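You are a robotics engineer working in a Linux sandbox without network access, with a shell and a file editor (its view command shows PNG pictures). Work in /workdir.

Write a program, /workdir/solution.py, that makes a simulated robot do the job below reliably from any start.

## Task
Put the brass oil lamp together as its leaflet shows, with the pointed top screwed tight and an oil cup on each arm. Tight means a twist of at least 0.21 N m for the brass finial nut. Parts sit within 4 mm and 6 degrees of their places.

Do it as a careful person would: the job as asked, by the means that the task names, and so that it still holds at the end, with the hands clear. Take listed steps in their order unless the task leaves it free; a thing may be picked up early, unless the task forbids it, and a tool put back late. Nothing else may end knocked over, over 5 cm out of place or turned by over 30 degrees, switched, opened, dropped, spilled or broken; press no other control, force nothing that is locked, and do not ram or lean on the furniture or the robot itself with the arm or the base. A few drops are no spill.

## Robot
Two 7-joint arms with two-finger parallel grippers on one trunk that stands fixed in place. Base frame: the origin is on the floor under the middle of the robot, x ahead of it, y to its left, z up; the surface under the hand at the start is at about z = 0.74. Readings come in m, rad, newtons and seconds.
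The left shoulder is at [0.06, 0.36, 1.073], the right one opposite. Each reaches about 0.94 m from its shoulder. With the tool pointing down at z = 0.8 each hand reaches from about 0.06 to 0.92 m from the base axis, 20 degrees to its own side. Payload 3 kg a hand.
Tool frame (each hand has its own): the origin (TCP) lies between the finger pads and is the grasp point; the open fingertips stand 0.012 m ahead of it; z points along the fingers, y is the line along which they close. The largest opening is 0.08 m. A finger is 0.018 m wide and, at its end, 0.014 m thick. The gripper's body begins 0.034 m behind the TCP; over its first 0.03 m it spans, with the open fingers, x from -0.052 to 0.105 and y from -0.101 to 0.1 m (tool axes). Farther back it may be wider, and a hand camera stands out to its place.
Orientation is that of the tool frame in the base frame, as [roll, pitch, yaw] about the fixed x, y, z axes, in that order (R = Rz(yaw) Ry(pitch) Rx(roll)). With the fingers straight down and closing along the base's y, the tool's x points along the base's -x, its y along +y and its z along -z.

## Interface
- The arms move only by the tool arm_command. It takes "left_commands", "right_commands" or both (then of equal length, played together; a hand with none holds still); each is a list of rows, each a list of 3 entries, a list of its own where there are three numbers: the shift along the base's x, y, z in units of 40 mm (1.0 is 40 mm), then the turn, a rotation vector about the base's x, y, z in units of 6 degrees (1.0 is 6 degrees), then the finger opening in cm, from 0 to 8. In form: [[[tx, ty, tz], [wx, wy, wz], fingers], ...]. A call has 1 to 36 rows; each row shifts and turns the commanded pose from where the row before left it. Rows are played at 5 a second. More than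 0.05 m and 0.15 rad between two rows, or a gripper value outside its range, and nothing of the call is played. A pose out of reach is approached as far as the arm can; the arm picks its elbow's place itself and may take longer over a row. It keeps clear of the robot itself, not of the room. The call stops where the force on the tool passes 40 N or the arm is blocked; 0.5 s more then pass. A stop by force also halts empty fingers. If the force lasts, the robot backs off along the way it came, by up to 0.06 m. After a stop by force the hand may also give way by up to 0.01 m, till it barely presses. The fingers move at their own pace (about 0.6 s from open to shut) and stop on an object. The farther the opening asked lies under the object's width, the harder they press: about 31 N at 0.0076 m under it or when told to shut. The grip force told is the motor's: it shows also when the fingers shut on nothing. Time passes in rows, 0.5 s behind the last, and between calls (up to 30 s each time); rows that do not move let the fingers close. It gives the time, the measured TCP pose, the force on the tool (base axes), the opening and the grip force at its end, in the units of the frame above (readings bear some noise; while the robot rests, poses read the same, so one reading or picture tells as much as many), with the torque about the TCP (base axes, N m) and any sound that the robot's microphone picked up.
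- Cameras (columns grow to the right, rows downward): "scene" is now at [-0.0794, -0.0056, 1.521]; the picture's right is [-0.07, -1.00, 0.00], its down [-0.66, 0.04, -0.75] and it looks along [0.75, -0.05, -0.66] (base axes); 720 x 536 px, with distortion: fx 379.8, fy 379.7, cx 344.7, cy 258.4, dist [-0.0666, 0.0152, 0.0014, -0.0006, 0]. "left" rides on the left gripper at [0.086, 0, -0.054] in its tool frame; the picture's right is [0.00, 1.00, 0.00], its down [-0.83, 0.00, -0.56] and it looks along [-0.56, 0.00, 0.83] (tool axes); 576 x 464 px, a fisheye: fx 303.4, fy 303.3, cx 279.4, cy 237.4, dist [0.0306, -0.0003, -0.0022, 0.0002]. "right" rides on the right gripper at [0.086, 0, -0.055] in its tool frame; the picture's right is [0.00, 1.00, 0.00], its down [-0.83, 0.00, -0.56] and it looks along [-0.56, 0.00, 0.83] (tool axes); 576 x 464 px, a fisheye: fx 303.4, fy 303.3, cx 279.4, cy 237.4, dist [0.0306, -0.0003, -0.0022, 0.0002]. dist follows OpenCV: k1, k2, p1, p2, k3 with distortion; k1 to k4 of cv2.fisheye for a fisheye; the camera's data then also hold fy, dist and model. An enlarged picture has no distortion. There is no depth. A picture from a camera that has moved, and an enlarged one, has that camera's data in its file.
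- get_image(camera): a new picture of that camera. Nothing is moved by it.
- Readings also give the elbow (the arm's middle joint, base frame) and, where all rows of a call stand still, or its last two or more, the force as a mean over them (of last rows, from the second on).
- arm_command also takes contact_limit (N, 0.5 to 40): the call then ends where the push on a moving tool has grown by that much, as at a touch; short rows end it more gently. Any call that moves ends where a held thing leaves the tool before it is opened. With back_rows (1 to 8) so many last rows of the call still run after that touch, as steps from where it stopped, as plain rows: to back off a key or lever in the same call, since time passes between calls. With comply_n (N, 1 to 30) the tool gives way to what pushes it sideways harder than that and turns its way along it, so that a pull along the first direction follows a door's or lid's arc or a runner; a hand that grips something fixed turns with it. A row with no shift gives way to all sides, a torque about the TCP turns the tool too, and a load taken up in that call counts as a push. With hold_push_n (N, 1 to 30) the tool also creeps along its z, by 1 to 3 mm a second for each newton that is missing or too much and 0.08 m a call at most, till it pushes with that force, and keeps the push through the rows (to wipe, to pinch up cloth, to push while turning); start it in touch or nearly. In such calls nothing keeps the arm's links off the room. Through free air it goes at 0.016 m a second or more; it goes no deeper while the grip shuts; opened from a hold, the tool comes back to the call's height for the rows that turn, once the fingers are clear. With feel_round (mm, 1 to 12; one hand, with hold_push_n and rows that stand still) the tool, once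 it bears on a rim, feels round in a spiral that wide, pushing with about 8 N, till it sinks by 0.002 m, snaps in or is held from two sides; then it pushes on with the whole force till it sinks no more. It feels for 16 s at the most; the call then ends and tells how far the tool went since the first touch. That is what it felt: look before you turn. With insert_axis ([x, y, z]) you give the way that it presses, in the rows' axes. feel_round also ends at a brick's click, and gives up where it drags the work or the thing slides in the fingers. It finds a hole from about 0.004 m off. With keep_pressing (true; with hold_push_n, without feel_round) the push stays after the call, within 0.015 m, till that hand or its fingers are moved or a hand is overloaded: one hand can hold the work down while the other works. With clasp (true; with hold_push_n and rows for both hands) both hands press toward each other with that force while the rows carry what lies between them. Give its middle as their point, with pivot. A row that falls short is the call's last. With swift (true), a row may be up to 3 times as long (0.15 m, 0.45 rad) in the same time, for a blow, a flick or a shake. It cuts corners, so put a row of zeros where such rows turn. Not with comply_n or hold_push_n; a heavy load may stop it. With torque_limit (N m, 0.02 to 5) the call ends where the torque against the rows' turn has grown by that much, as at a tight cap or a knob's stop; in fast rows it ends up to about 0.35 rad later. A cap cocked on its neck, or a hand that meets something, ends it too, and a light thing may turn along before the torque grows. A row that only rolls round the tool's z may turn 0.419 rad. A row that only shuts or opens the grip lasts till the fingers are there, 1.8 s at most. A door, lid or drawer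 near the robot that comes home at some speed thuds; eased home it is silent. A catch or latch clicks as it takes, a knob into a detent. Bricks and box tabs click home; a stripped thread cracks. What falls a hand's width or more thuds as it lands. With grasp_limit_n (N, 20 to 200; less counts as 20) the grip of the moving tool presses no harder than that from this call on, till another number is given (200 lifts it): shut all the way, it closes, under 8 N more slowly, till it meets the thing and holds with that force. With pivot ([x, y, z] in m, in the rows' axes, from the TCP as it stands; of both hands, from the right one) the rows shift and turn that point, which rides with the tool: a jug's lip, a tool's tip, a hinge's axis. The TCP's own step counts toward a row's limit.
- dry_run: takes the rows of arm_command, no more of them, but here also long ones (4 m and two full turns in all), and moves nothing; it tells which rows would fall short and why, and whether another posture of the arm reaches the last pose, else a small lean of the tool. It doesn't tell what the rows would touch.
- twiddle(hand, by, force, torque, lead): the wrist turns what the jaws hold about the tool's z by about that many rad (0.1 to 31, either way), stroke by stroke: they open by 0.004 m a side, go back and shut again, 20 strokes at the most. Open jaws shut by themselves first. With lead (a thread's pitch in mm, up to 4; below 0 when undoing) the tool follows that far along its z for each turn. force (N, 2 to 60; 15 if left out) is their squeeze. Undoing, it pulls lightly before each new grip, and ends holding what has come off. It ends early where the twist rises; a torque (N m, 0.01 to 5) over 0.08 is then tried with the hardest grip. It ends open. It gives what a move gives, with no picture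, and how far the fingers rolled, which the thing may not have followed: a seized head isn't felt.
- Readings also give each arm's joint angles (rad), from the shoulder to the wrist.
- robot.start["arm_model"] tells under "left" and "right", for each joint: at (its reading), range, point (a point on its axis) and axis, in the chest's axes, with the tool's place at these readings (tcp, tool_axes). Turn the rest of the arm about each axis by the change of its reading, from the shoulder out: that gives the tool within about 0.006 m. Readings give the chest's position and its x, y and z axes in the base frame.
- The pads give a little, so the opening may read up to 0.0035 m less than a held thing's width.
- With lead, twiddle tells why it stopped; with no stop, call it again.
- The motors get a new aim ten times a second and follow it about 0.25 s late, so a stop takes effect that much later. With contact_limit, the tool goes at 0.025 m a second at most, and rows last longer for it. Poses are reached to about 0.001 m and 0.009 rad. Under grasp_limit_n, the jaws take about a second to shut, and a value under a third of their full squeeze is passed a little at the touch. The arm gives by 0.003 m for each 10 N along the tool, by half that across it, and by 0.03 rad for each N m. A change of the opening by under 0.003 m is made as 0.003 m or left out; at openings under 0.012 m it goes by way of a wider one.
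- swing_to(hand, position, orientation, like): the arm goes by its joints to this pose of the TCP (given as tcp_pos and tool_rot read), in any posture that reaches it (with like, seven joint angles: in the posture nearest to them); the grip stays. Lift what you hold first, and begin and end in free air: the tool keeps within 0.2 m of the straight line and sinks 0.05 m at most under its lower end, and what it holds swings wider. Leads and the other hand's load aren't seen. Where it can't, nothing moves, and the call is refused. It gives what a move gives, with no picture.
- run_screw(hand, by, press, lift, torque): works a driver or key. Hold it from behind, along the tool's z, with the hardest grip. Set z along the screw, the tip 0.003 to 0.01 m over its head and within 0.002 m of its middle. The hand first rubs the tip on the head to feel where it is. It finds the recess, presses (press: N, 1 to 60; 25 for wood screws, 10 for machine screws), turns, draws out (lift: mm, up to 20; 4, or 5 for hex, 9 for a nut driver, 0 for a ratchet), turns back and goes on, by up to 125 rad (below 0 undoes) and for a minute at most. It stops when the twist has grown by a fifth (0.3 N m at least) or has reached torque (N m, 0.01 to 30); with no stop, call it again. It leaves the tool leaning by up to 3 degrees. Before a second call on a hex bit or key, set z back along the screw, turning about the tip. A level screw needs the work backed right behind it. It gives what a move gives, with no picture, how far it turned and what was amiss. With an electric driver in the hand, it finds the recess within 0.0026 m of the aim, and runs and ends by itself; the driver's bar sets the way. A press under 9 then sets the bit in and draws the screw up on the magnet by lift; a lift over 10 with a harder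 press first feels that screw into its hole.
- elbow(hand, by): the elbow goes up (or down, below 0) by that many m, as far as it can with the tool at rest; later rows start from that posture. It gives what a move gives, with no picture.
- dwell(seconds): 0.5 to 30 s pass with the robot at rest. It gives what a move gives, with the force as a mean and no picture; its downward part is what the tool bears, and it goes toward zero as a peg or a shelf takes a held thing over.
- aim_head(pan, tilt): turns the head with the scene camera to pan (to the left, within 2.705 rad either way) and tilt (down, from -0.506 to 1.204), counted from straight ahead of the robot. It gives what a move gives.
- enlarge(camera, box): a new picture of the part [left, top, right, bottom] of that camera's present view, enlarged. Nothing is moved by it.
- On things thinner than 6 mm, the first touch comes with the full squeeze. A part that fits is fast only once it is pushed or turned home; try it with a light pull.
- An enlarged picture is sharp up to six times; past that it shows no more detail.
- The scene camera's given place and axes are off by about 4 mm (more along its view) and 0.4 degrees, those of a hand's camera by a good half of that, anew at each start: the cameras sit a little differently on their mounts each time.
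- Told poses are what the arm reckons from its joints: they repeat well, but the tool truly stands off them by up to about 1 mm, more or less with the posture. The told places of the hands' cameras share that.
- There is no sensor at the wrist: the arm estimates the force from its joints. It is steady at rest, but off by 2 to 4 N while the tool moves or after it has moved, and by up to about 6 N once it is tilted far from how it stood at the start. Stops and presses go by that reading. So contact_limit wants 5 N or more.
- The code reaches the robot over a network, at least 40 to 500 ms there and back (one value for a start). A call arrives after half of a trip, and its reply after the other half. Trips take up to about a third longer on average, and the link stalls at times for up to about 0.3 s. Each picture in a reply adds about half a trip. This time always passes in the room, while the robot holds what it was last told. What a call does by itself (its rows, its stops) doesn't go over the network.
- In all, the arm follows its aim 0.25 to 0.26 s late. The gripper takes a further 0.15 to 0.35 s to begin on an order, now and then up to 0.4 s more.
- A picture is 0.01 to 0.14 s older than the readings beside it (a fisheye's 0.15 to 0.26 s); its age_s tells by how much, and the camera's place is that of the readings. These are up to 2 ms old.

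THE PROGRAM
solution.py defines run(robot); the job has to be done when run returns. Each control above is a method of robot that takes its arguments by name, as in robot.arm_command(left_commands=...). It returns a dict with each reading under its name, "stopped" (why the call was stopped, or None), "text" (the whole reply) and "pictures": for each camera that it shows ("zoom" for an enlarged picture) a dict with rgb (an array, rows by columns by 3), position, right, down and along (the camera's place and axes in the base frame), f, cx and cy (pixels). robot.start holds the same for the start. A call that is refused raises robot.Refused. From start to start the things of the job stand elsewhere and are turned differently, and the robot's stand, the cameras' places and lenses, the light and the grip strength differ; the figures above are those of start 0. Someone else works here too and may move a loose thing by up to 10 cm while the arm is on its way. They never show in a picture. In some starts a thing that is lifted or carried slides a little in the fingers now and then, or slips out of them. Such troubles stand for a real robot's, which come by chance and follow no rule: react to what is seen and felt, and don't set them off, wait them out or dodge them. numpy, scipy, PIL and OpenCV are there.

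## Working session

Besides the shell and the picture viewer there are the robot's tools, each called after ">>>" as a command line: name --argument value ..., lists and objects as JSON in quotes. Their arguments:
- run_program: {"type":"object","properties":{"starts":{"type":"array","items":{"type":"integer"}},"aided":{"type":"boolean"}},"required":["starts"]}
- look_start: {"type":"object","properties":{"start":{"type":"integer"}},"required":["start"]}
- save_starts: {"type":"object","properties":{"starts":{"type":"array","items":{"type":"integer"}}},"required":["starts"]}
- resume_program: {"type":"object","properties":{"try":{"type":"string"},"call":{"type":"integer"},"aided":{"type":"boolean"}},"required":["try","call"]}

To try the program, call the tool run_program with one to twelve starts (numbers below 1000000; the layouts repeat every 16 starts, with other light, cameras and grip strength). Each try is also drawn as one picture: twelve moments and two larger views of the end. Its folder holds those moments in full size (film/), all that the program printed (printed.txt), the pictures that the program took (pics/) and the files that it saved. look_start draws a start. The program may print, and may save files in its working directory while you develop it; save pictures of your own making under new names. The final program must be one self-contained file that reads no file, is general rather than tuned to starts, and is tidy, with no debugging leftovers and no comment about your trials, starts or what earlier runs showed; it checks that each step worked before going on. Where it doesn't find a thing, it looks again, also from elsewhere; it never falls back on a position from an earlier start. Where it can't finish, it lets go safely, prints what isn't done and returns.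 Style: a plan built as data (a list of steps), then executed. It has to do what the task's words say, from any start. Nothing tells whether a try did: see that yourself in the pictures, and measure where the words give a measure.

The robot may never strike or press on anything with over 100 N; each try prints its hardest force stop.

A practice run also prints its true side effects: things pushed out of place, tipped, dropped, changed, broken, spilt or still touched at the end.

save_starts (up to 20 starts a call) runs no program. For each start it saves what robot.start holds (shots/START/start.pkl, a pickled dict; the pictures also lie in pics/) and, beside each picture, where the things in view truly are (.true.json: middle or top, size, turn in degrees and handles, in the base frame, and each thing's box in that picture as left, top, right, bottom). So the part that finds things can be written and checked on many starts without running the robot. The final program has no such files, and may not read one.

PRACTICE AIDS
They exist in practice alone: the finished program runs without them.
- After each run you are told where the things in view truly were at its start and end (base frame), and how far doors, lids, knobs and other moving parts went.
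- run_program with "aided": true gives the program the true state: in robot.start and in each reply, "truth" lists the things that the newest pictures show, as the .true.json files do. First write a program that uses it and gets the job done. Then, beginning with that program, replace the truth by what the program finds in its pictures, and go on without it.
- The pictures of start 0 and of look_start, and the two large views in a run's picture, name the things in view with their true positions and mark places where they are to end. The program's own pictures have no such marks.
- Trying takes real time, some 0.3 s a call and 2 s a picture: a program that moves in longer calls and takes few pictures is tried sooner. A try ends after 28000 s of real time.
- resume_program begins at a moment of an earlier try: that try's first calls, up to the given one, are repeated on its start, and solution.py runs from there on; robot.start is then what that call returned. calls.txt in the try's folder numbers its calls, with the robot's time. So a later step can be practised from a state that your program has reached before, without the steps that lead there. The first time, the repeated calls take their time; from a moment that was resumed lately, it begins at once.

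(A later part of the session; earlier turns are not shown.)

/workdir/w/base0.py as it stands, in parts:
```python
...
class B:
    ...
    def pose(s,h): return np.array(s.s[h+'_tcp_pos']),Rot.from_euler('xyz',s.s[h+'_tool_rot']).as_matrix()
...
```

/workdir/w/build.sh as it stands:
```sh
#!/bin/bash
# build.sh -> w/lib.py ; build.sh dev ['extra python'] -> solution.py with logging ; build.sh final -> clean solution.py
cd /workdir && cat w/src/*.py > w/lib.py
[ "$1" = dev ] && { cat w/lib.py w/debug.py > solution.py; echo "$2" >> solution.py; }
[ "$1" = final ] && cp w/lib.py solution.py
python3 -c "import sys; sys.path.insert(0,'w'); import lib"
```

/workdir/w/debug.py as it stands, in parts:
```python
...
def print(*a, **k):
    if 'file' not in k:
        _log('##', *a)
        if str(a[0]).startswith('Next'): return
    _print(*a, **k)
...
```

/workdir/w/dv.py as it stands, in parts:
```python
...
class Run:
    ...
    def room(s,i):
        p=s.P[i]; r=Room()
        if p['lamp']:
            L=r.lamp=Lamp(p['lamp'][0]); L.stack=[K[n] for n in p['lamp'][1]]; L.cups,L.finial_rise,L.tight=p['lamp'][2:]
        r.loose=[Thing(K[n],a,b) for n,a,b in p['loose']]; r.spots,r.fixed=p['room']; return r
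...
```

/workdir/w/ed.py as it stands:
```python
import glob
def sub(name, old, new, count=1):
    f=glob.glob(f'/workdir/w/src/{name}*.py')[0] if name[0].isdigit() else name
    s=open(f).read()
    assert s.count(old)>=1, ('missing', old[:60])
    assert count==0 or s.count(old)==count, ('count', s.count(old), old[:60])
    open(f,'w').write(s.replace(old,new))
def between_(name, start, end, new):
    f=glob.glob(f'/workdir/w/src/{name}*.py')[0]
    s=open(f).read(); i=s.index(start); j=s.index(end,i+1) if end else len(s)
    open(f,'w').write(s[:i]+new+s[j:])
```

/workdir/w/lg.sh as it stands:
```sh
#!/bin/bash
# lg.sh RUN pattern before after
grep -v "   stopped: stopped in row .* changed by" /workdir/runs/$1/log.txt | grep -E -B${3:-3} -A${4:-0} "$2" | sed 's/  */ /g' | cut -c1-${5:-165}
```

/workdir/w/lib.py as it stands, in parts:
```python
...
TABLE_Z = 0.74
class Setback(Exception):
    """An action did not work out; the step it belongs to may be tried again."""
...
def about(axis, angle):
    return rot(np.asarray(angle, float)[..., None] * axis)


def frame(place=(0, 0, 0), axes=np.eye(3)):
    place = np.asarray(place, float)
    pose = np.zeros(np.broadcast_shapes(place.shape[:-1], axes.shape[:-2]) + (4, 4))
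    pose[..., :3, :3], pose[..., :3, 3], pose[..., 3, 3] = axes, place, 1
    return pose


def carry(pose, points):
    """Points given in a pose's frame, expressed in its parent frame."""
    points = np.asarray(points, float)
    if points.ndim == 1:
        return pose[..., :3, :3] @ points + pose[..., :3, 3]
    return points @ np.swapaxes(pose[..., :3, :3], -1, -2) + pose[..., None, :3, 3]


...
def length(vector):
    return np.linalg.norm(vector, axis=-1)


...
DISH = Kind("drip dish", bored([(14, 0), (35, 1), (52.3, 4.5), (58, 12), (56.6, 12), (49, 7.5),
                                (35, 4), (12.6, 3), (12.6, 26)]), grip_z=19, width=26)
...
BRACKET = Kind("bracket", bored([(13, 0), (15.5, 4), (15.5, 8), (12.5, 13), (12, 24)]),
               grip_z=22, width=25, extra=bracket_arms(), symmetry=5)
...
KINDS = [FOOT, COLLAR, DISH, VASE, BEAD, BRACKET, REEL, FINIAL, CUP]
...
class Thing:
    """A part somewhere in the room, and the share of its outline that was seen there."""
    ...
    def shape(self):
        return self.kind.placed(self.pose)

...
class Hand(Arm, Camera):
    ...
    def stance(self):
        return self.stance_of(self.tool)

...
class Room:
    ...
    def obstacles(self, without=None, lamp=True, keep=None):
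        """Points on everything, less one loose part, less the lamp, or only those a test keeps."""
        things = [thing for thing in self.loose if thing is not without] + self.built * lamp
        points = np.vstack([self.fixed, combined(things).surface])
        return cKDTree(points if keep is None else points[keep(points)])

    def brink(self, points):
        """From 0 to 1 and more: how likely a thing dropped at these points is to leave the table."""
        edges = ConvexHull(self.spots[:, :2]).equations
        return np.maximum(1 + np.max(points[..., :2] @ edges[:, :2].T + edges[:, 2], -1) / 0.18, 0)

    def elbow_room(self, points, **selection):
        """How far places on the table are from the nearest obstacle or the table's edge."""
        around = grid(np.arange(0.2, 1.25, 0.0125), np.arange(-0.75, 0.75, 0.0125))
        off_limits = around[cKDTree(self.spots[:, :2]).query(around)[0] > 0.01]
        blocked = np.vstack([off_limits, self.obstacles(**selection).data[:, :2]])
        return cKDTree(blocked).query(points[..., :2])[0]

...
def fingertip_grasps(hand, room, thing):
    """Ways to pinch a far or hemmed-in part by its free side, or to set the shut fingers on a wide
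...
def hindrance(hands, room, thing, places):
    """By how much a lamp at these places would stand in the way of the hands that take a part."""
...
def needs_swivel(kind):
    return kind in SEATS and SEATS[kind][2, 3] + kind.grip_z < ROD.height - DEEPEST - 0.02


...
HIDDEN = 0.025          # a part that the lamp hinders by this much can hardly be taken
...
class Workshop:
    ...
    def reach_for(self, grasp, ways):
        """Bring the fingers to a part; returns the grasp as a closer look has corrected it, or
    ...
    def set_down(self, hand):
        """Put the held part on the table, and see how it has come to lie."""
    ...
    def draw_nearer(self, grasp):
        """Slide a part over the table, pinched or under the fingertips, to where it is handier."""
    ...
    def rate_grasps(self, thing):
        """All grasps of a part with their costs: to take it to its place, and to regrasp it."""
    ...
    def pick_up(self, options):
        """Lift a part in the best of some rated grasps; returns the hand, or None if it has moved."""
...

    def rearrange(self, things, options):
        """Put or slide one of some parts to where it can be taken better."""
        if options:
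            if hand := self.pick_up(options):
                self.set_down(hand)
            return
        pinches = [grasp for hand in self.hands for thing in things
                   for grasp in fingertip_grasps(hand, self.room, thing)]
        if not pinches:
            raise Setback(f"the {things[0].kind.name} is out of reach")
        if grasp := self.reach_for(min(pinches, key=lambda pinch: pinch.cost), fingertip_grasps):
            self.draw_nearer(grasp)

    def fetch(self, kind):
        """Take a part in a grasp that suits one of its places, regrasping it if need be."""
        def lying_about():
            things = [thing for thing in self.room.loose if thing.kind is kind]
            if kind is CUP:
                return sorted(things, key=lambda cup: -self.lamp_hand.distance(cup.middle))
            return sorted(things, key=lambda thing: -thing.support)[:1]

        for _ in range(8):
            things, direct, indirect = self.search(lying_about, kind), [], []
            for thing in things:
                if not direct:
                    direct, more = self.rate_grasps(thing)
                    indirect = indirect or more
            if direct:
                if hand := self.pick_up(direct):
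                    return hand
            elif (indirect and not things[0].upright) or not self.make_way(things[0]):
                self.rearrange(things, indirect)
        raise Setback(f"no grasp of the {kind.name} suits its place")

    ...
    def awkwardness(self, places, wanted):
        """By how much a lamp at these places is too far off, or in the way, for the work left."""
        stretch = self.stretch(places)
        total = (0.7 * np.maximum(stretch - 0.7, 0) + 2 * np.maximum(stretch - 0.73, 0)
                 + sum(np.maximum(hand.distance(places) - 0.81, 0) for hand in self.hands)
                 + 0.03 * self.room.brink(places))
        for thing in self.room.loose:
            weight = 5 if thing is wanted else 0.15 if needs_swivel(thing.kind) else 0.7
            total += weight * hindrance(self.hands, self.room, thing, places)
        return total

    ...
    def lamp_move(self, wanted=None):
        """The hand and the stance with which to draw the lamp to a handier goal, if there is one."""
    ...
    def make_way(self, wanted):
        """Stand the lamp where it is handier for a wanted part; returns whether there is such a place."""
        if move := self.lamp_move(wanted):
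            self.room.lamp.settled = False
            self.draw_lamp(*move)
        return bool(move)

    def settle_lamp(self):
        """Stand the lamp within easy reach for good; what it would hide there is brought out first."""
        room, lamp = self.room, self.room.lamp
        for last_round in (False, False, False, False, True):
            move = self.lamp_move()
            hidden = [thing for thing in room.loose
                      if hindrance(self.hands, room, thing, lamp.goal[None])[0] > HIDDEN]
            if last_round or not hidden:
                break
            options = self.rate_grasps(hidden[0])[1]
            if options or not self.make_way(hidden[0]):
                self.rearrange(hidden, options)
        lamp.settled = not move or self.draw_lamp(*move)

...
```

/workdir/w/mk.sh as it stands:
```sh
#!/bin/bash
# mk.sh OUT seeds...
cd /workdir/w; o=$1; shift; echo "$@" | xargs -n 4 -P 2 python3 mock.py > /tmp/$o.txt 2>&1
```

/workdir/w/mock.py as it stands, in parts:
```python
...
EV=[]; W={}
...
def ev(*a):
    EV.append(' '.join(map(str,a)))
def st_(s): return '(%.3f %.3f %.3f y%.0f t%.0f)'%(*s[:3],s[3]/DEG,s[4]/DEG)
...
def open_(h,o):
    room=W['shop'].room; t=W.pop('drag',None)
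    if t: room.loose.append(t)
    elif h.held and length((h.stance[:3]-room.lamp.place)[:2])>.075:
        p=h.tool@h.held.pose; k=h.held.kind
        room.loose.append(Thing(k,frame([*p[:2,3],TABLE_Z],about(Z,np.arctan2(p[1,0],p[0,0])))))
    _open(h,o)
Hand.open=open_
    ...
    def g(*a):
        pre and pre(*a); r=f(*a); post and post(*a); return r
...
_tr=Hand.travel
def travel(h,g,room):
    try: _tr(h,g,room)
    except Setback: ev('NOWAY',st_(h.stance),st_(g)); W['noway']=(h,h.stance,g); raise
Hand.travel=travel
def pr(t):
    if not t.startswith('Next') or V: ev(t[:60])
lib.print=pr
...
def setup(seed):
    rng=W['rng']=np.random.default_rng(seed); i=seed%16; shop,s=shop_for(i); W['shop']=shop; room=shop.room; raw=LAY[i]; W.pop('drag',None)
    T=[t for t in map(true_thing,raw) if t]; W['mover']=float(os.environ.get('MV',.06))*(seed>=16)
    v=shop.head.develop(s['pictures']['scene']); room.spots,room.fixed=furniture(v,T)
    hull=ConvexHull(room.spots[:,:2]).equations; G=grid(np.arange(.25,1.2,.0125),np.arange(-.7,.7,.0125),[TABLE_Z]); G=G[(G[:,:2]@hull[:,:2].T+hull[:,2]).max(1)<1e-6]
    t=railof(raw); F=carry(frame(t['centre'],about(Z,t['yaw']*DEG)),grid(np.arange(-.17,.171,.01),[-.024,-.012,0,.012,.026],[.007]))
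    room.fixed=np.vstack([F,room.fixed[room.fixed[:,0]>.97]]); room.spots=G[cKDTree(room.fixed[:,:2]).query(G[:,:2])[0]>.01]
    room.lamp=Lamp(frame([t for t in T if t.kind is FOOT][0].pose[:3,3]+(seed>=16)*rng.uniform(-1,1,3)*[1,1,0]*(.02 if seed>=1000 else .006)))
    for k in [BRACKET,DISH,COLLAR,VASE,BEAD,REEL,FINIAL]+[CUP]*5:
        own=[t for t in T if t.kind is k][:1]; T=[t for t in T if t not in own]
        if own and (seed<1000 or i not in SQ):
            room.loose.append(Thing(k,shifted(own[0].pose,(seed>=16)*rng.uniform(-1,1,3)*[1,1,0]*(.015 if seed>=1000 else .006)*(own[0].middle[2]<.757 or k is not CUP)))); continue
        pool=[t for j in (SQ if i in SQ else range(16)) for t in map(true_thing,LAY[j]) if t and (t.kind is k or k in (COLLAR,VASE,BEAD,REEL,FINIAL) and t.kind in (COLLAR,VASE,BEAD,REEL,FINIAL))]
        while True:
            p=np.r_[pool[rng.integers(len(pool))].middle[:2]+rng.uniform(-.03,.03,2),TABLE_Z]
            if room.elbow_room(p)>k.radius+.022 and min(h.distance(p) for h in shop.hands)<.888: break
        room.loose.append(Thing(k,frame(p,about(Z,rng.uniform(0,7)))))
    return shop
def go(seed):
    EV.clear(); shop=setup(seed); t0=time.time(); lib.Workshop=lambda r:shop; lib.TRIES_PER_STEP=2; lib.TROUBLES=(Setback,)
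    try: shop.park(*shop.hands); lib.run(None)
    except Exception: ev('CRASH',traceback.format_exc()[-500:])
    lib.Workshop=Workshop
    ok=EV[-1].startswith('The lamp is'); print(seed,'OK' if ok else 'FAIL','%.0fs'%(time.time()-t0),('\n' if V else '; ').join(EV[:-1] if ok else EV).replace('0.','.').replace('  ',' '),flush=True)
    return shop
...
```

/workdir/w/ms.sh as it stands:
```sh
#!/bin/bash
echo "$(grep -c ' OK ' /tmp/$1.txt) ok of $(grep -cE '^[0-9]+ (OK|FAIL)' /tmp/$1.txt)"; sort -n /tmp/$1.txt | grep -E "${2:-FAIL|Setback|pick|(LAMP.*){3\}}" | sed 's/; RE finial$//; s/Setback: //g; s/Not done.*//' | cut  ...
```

>>> run_program --starts '[308,316,305,406,408,410,414,405]' --aided true

```text
start 308: the program ran to its end; ended at 945 s after 328 calls; force stops 0; side effects: none; picture: runs/032_start308/film.png
truly, at the start (base frame, m): brass lamp foot middle [0.8, -0.068, 0.859], turned -87.0 degrees; brass bell collar middle [0.731, 0.056, 0.753], turned 44.0 degrees; brass drip dish middle [0.87, 0.108, 0.753], turned 31.0 degrees; brass vase stem middle [0.781, 0.267, 0.765], turned 104.0 degrees; copper ball bead middle [0.571, -0.036, 0.753], turned 160.0 degrees; five-armed brass bracket middle [0.763, -0.312, 0.752], turned -121.0 degrees; copper reel stem middle [0.565, 0.287, 0.756], turned -60.0 degrees; brass oil cup middle [0.588, 0.094, 0.755], turned 10.0 degrees; brass oil cup middle [0.611, -0.168, 0.758], turned -179.0 degrees; brass oil cup middle [0.541, -0.191, 0.755], turned -179.0 degrees; brass oil cup middle [0.558, -0.449, 0.755], turned -170.0 degrees; brass oil cup middle [0.712, -0.458, 0.755], turned -84.0 degrees; brass finial nut middle [0.713, 0.235, 0.752], turned 111.0 degrees; drilled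 cup rail middle [0.611, -0.24, 0.747], turned -89.0 degrees; oil lamp leaflet middle [1.055, -0.233, 0.873], turned -82.0 degrees
truly, at the end (base frame, m): brass lamp foot middle [0.677, -0.01, 0.859], turned -87.0 degrees; brass bell collar middle [0.676, -0.01, 0.795], turned 68.0 degrees; brass drip dish middle [0.677, -0.01, 0.821], turned 23.0 degrees; brass vase stem middle [0.676, -0.009, 0.859], turned 52.0 degrees; copper ball bead middle [0.676, -0.009, 0.897], turned 157.0 degrees; five-armed brass bracket middle [0.682, -0.012, 0.922], turned -116.0 degrees; copper reel stem middle [0.676, -0.009, 0.95], turned -74.0 degrees; brass oil cup middle [0.647, 0.046, 0.926], turned -5.0 degrees; brass oil cup middle [0.668, -0.07, 0.926], turned -135.0 degrees; brass oil cup middle [0.72, 0.036, 0.926], turned 122.0 degrees; brass oil cup middle [0.732, -0.037, 0.926], turned 174.0 degrees; brass oil cup middle [0.615, -0.02, 0.926], turned -72.0 degrees; brass finial nut middle [0.677, -0.01, 0.992], turned 65.0 degrees
The lamp is assembled.

start 316: the program ran to its end; ended at 1232 s after 436 calls; force stops 0; side effects: none; picture: runs/032_start316/film.png
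truly, at the start (base frame, m): brass lamp foot middle [0.735, -0.005, 0.859], turned 179.0 degrees; brass bell collar middle [0.591, 0.066, 0.753], turned -140.0 degrees; brass drip dish middle [0.819, 0.167, 0.753], turned 89.0 degrees; brass vase stem middle [0.623, 0.162, 0.765], turned -149.0 degrees; copper ball bead middle [0.868, 0.274, 0.753], turned 55.0 degrees; five-armed brass bracket middle [0.757, -0.261, 0.752], turned -34.0 degrees; copper reel stem middle [0.729, 0.211, 0.756], turned 88.0 degrees; brass oil cup middle [0.712, 0.108, 0.755], turned 96.0 degrees; brass oil cup middle [0.542, -0.264, 0.755], turned 167.0 degrees; brass oil cup middle [0.553, -0.2, 0.755], turned -175.0 degrees; brass oil cup middle [0.616, -0.24, 0.758], turned 180.0 degrees; brass oil cup middle [0.846, -0.067, 0.755], turned -8.0 degrees; brass finial nut middle [0.551, 0.226, 0.752], turned -169.0 degrees; drilled cup rail middle [0.617, -0.168, 0.747], turned -90.0 degrees; oil lamp leaflet middle [1.005, -0.124, 0.873], turned -89.0 degrees
truly, at the end (base frame, m): brass lamp foot middle [0.74, -0.049, 0.859], turned 177.0 degrees; brass bell collar middle [0.74, -0.049, 0.795], turned -129.0 degrees; brass drip dish middle [0.74, -0.049, 0.821], turned 111.0 degrees; brass vase stem middle [0.74, -0.05, 0.859], turned 172.0 degrees; copper ball bead middle [0.74, -0.05, 0.897], turned 22.0 degrees; five-armed brass bracket middle [0.743, -0.044, 0.922], turned -24.0 degrees; copper reel stem middle [0.74, -0.049, 0.95], turned 37.0 degrees; brass oil cup middle [0.766, 0.007, 0.926], turned 36.0 degrees; brass oil cup middle [0.753, -0.11, 0.926], turned -119.0 degrees; brass oil cup middle [0.687, -0.08, 0.926], turned 33.0 degrees; brass oil cup middle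 [0.695, -0.008, 0.926], turned -135.0 degrees; brass oil cup middle [0.802, -0.056, 0.926], turned -28.0 degrees; brass finial nut middle [0.74, -0.049, 0.992], turned 136.0 degrees
Setback: the vase stem slipped out of the fingers.
Setback: the oil cup is out of reach.
Setback: the oil cup slipped out of the fingers.
Setback: the oil cup slipped out of the fingers.
The lamp is assembled.

start 305: the program ran to its end; ended at 1063 s after 378 calls; force stops 0; side effects: none; picture: runs/032_start305/film.png
truly, at the start (base frame, m): brass lamp foot middle [0.765, -0.045, 0.859], turned 180.0 degrees; brass bell collar middle [0.656, 0.246, 0.753], turned 101.0 degrees; brass drip dish middle [0.708, 0.106, 0.753], turned 173.0 degrees; brass vase stem middle [0.681, 0.317, 0.765], turned 48.0 degrees; copper ball bead middle [0.669, 0.005, 0.753], turned -92.0 degrees; five-armed brass bracket middle [0.837, -0.305, 0.752], turned -174.0 degrees; copper reel stem middle [0.875, 0.041, 0.756], turned -26.0 degrees; brass oil cup middle [0.573, 0.028, 0.755], turned -89.0 degrees; brass oil cup middle [0.725, -0.171, 0.755], turned -155.0 degrees; brass oil cup middle [0.721, -0.318, 0.755], turned 79.0 degrees; brass oil cup middle [0.546, -0.199, 0.755], turned -120.0 degrees; brass oil cup middle [0.628, -0.459, 0.755], turned -153.0 degrees; brass finial nut middle [0.82, 0.222, 0.752], turned 78.0 degrees; drilled cup rail middle [0.62, -0.231, 0.747], turned -90.0 degrees
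truly, at the end (base frame, m): brass lamp foot middle [0.741, -0.063, 0.859], turned -177.0 degrees; brass bell collar middle [0.741, -0.063, 0.795], turned 71.0 degrees; brass drip dish middle [0.74, -0.063, 0.821], turned 146.0 degrees; brass vase stem middle [0.74, -0.063, 0.859], turned 10.0 degrees; copper ball bead middle [0.741, -0.063, 0.897], turned -91.0 degrees; five-armed brass bracket middle [0.742, -0.069, 0.922], turned -173.0 degrees; copper reel stem middle [0.741, -0.063, 0.95], turned -9.0 degrees; brass oil cup middle [0.771, -0.008, 0.926], turned -134.0 degrees; brass oil cup middle [0.802, -0.075, 0.926], turned -92.0 degrees; brass oil cup middle [0.748, -0.125, 0.926], turned 55.0 degrees; brass oil cup middle [0.698, -0.018, 0.926], turned -135.0 degrees; brass oil cup middle [0.685, -0.089, 0.926], turned -84.0 degrees; brass finial nut middle [0.741, -0.063, 0.992], turned 4.0 degrees
Setback: the oil cup slipped out of the fingers.
Setback: the oil cup slipped out of the fingers.
The lamp is assembled.

start 406: the program ran to its end; ended at 1191 s after 417 calls; force stops 0; side effects: none; picture: runs/032_start406/film.png
truly, at the start (base frame, m): brass lamp foot middle [0.749, -0.07, 0.859], turned 169.0 degrees; brass bell collar middle [0.55, -0.128, 0.753], turned 158.0 degrees; brass drip dish middle [0.754, 0.113, 0.753], turned 107.0 degrees; brass vase stem middle [0.617, 0.006, 0.765], turned -17.0 degrees; copper ball bead middle [0.756, 0.239, 0.753], turned -73.0 degrees; five-armed brass bracket middle [0.812, -0.283, 0.752], turned -117.0 degrees; copper reel stem middle [0.692, 0.246, 0.756], turned 5.0 degrees; brass oil cup middle [0.577, 0.119, 0.755], turned -31.0 degrees; brass oil cup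 middle [0.66, -0.486, 0.755], turned 92.0 degrees; brass oil cup middle [0.85, -0.454, 0.755], turned -52.0 degrees; brass oil cup middle [0.55, -0.343, 0.755], turned 73.0 degrees; brass oil cup middle [0.548, -0.22, 0.755], turned 126.0 degrees; brass finial nut middle [0.858, 0.239, 0.752], turned 78.0 degrees; drilled cup rail middle [0.62, -0.281, 0.747], turned -90.0 degrees
truly, at the end (base frame, m): brass lamp foot middle [0.715, -0.098, 0.859], turned 168.0 degrees; brass bell collar middle [0.715, -0.097, 0.795], turned 142.0 degrees; brass drip dish middle [0.714, -0.098, 0.821], turned 96.0 degrees; brass vase stem middle [0.715, -0.098, 0.859], turned 8.0 degrees; copper ball bead middle [0.715, -0.099, 0.897], turned -128.0 degrees; five-armed brass bracket middle [0.721, -0.101, 0.922], turned -110.0 degrees; copper reel stem middle [0.715, -0.098, 0.95], turned 5.0 degrees; brass oil cup middle [0.68, -0.047, 0.926], turned -77.0 degrees; brass oil cup middle [0.712, -0.16, 0.926], turned 93.0 degrees; brass oil cup middle [0.655, -0.115, 0.926], turned 0.0 degrees; brass oil cup middle [0.753, -0.05, 0.926], turned 133.0 degrees; brass oil cup middle [0.773, -0.12, 0.926], turned 122.0 degrees; brass finial nut middle [0.715, -0.098, 0.992], turned -156.0 degrees
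Setback: the vase stem slipped out of the fingers.
Setback: the vase stem slipped out of the fingers.
The lamp is assembled.

start 408: the program ran to its end; ended at 1028 s after 370 calls; force stops 0; side effects: none; picture: runs/032_start408/film.png
truly, at the start (base frame, m): brass lamp foot middle [0.78, -0.029, 0.859], turned 96.0 degrees; brass bell collar middle [0.714, 0.295, 0.753], turned -7.0 degrees; brass drip dish middle [0.904, 0.14, 0.753], turned -168.0 degrees; brass vase stem middle [0.735, 0.193, 0.765], turned 124.0 degrees; copper ball bead middle [0.565, 0.162, 0.753], turned 61.0 degrees; five-armed brass bracket middle [0.754, -0.235, 0.752], turned 36.0 degrees; copper reel stem middle [0.539, -0.003, 0.756], turned -17.0 degrees; brass oil cup middle [0.78, -0.382, 0.755], turned -87.0 degrees; brass oil cup middle [0.633, 0.046, 0.755], turned -113.0 degrees; brass oil cup middle [0.558, -0.425, 0.755], turned 95.0 degrees; brass oil cup middle [0.582, -0.502, 0.755], turned 31.0 degrees; brass oil cup middle [0.688, -0.48, 0.755], turned 99.0 degrees; brass finial nut middle [0.763, 0.107, 0.752], turned -109.0 degrees; drilled cup rail middle [0.62, -0.281, 0.747], turned -90.0 degrees
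truly, at the end (base frame, m): brass lamp foot middle [0.702, -0.061, 0.859], turned 90.0 degrees; brass bell collar middle [0.702, -0.061, 0.795], turned -43.0 degrees; brass drip dish middle [0.703, -0.061, 0.821], turned 137.0 degrees; brass vase stem middle [0.702, -0.061, 0.859], turned 111.0 degrees; copper ball bead middle [0.702, -0.061, 0.897], turned 14.0 degrees; five-armed brass bracket middle [0.696, -0.063, 0.922], turned 112.0 degrees; copper reel stem middle [0.702, -0.061, 0.95], turned -9.0 degrees; brass oil cup middle [0.644, -0.084, 0.926], turned -72.0 degrees; brass oil cup middle [0.662, -0.014, 0.926], turned -129.0 degrees; brass oil cup middle [0.735, -0.008, 0.926], turned 108.0 degrees; brass oil cup middle [0.763, -0.076, 0.926], turned 111.0 degrees; brass oil cup middle [0.707, -0.122, 0.926], turned 84.0 degrees; brass finial nut middle [0.702, -0.061, 0.992], turned 124.0 degrees
Setback: the oil cup slipped out of the fingers.
The lamp is assembled.

start 410: the program ran to its end; ended at 1095 s after 358 calls; force stops 0; side effects: none; picture: runs/032_start410/film.png
truly, at the start (base frame, m): brass lamp foot middle [0.76, -0.094, 0.859], turned -177.0 degrees; brass bell collar middle [0.681, 0.274, 0.753], turned 115.0 degrees; brass drip dish middle [0.848, 0.086, 0.753], turned -94.0 degrees; brass vase stem middle [0.621, 0.055, 0.765], turned 138.0 degrees; copper ball bead middle [0.886, 0.21, 0.753], turned -52.0 degrees; five-armed brass bracket middle [0.854, -0.279, 0.752], turned 78.0 degrees; copper reel stem middle [0.743, 0.178, 0.756], turned 152.0 degrees; brass oil cup middle [0.549, -0.124, 0.755], turned -101.0 degrees; brass oil cup middle [0.543, -0.369, 0.755], turned 65.0 degrees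; brass oil cup middle [0.584, -0.529, 0.755], turned 40.0 degrees; brass oil cup middle [0.73, -0.523, 0.755], turned -117.0 degrees; brass oil cup middle [0.691, -0.389, 0.755], turned 174.0 degrees; brass finial nut middle [0.631, 0.168, 0.752], turned -150.0 degrees; drilled cup rail middle [0.62, -0.281, 0.747], turned -90.0 degrees
truly, at the end (base frame, m): brass lamp foot middle [0.671, -0.025, 0.859], turned -175.0 degrees; brass bell collar middle [0.671, -0.024, 0.795], turned 99.0 degrees; brass drip dish middle [0.671, -0.024, 0.821], turned -126.0 degrees; brass vase stem middle [0.67, -0.024, 0.859], turned 127.0 degrees; copper ball bead middle [0.671, -0.024, 0.897], turned -62.0 degrees; five-armed brass bracket middle [0.666, -0.027, 0.922], turned 119.0 degrees; copper reel stem middle [0.671, -0.024, 0.95], turned 107.0 degrees; brass oil cup middle [0.697, 0.032, 0.926], turned 96.0 degrees; brass oil cup middle [0.733, -0.032, 0.926], turned 80.0 degrees; brass oil cup middle [0.683, -0.085, 0.926], turned -20.0 degrees; brass oil cup middle [0.617, -0.055, 0.926], turned -117.0 degrees; brass oil cup middle [0.625, 0.017, 0.926], turned -85.0 degrees; brass finial nut middle [0.671, -0.025, 0.992], turned -68.0 degrees
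Setback: the bracket slipped out of the fingers.
Setback: the oil cup slipped out of the fingers.
The lamp is assembled.

start 414: the program ran to its end; ended at 837 s after 312 calls; force stops 0; side effects: none; picture: runs/032_start414/film.png
truly, at the start (base frame, m): brass lamp foot middle [0.781, -0.106, 0.859], turned 90.0 degrees; brass bell collar middle [0.674, 0.254, 0.753], turned 117.0 degrees; brass drip dish middle [0.655, 0.083, 0.753], turned 87.0 degrees; brass vase stem middle [0.786, 0.007, 0.765], turned -15.0 degrees; copper ball bead middle [0.843, 0.156, 0.753], turned 11.0 degrees; five-armed brass bracket middle [0.744, -0.308, 0.752], turned -95.0 degrees; copper reel stem middle [0.681, -0.158, 0.756], turned 78.0 degrees; brass oil cup middle [0.674, -0.085, 0.755], turned -6.0 degrees; brass oil cup middle [0.604, -0.095, 0.755], turned 74.0 degrees; brass oil cup middle [0.56, -0.281, 0.755], turned -5.0 degrees; brass oil cup middle [0.546, -0.431, 0.755], turned 53.0 degrees; brass oil cup middle [0.793, -0.434, 0.755], turned -160.0 degrees; brass finial nut middle [0.748, 0.237, 0.752], turned 137.0 degrees; drilled cup rail middle [0.62, -0.331, 0.747], turned -90.0 degrees
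truly, at the end (base frame, m): brass lamp foot middle [0.733, 0.076, 0.859], turned 98.0 degrees; brass bell collar middle [0.733, 0.075, 0.795], turned 121.0 degrees; brass drip dish middle [0.733, 0.075, 0.821], turned 78.0 degrees; brass vase stem middle [0.733, 0.076, 0.859], turned -37.0 degrees; copper ball bead middle [0.733, 0.076, 0.897], turned -37.0 degrees; five-armed brass bracket middle [0.739, 0.077, 0.922], turned -80.0 degrees; copper reel stem middle [0.733, 0.076, 0.95], turned 101.0 degrees; brass oil cup middle [0.678, 0.103, 0.926], turned -52.0 degrees; brass oil cup middle [0.742, 0.137, 0.926], turned 105.0 degrees; brass oil cup middle [0.794, 0.087, 0.926], turned -3.0 degrees; brass oil cup middle [0.69, 0.031, 0.926], turned 83.0 degrees; brass oil cup middle [0.762, 0.02, 0.926], turned -70.0 degrees; brass finial nut middle [0.733, 0.076, 0.992], turned 91.0 degrees
The lamp is assembled.

start 405: the program ran to its end; ended at 906 s after 331 calls; force stops 0; side effects: none; picture: runs/032_start405/film.png
truly, at the start (base frame, m): brass lamp foot middle [0.75, -0.057, 0.859], turned -69.0 degrees; brass bell collar middle [0.79, 0.376, 0.753], turned -15.0 degrees; brass drip dish middle [0.838, 0.217, 0.753], turned 93.0 degrees; brass vase stem middle [0.606, 0.027, 0.765], turned 65.0 degrees; copper ball bead middle [0.687, 0.288, 0.753], turned -52.0 degrees; five-armed brass bracket middle [0.755, -0.262, 0.752], turned 27.0 degrees; copper reel stem middle [0.586, 0.295, 0.756], turned -34.0 degrees; brass oil cup middle [0.73, 0.118, 0.755], turned 148.0 degrees; brass oil cup middle [0.555, -0.215, 0.755], turned 167.0 degrees; brass oil cup middle [0.542, -0.043, 0.755], turned 141.0 degrees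; brass oil cup middle [0.778, -0.461, 0.755], turned 167.0 degrees; brass oil cup middle [0.657, -0.481, 0.755], turned 36.0 degrees; brass finial nut middle [0.562, 0.226, 0.752], turned -147.0 degrees; drilled cup rail middle [0.62, -0.181, 0.747], turned -90.0 degrees; oil lamp leaflet middle [0.975, -0.135, 0.873], turned -88.0 degrees
truly, at the end (base frame, m): brass lamp foot middle [0.743, -0.1, 0.859], turned -69.0 degrees; brass bell collar middle [0.743, -0.099, 0.795], turned -82.0 degrees; brass drip dish middle [0.744, -0.1, 0.821], turned 52.0 degrees; brass vase stem middle [0.743, -0.1, 0.859], turned 66.0 degrees; copper ball bead middle [0.743, -0.1, 0.897], turned 21.0 degrees; five-armed brass bracket middle [0.739, -0.095, 0.922], turned 39.0 degrees; copper reel stem middle [0.744, -0.1, 0.95], turned -50.0 degrees; brass oil cup middle [0.777, -0.048, 0.926], turned 118.0 degrees; brass oil cup middle [0.746, -0.162, 0.926], turned -118.0 degrees; brass oil cup middle [0.704, -0.051, 0.926], turned 126.0 degrees; brass oil cup middle [0.803, -0.117, 0.926], turned 167.0 degrees; brass oil cup middle [0.685, -0.122, 0.926], turned 66.0 degrees; brass finial nut middle [0.743, -0.1, 0.992], turned 134.0 degrees
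Setback: the fingers did not get hold of the bracket.
The lamp is assembled.
```

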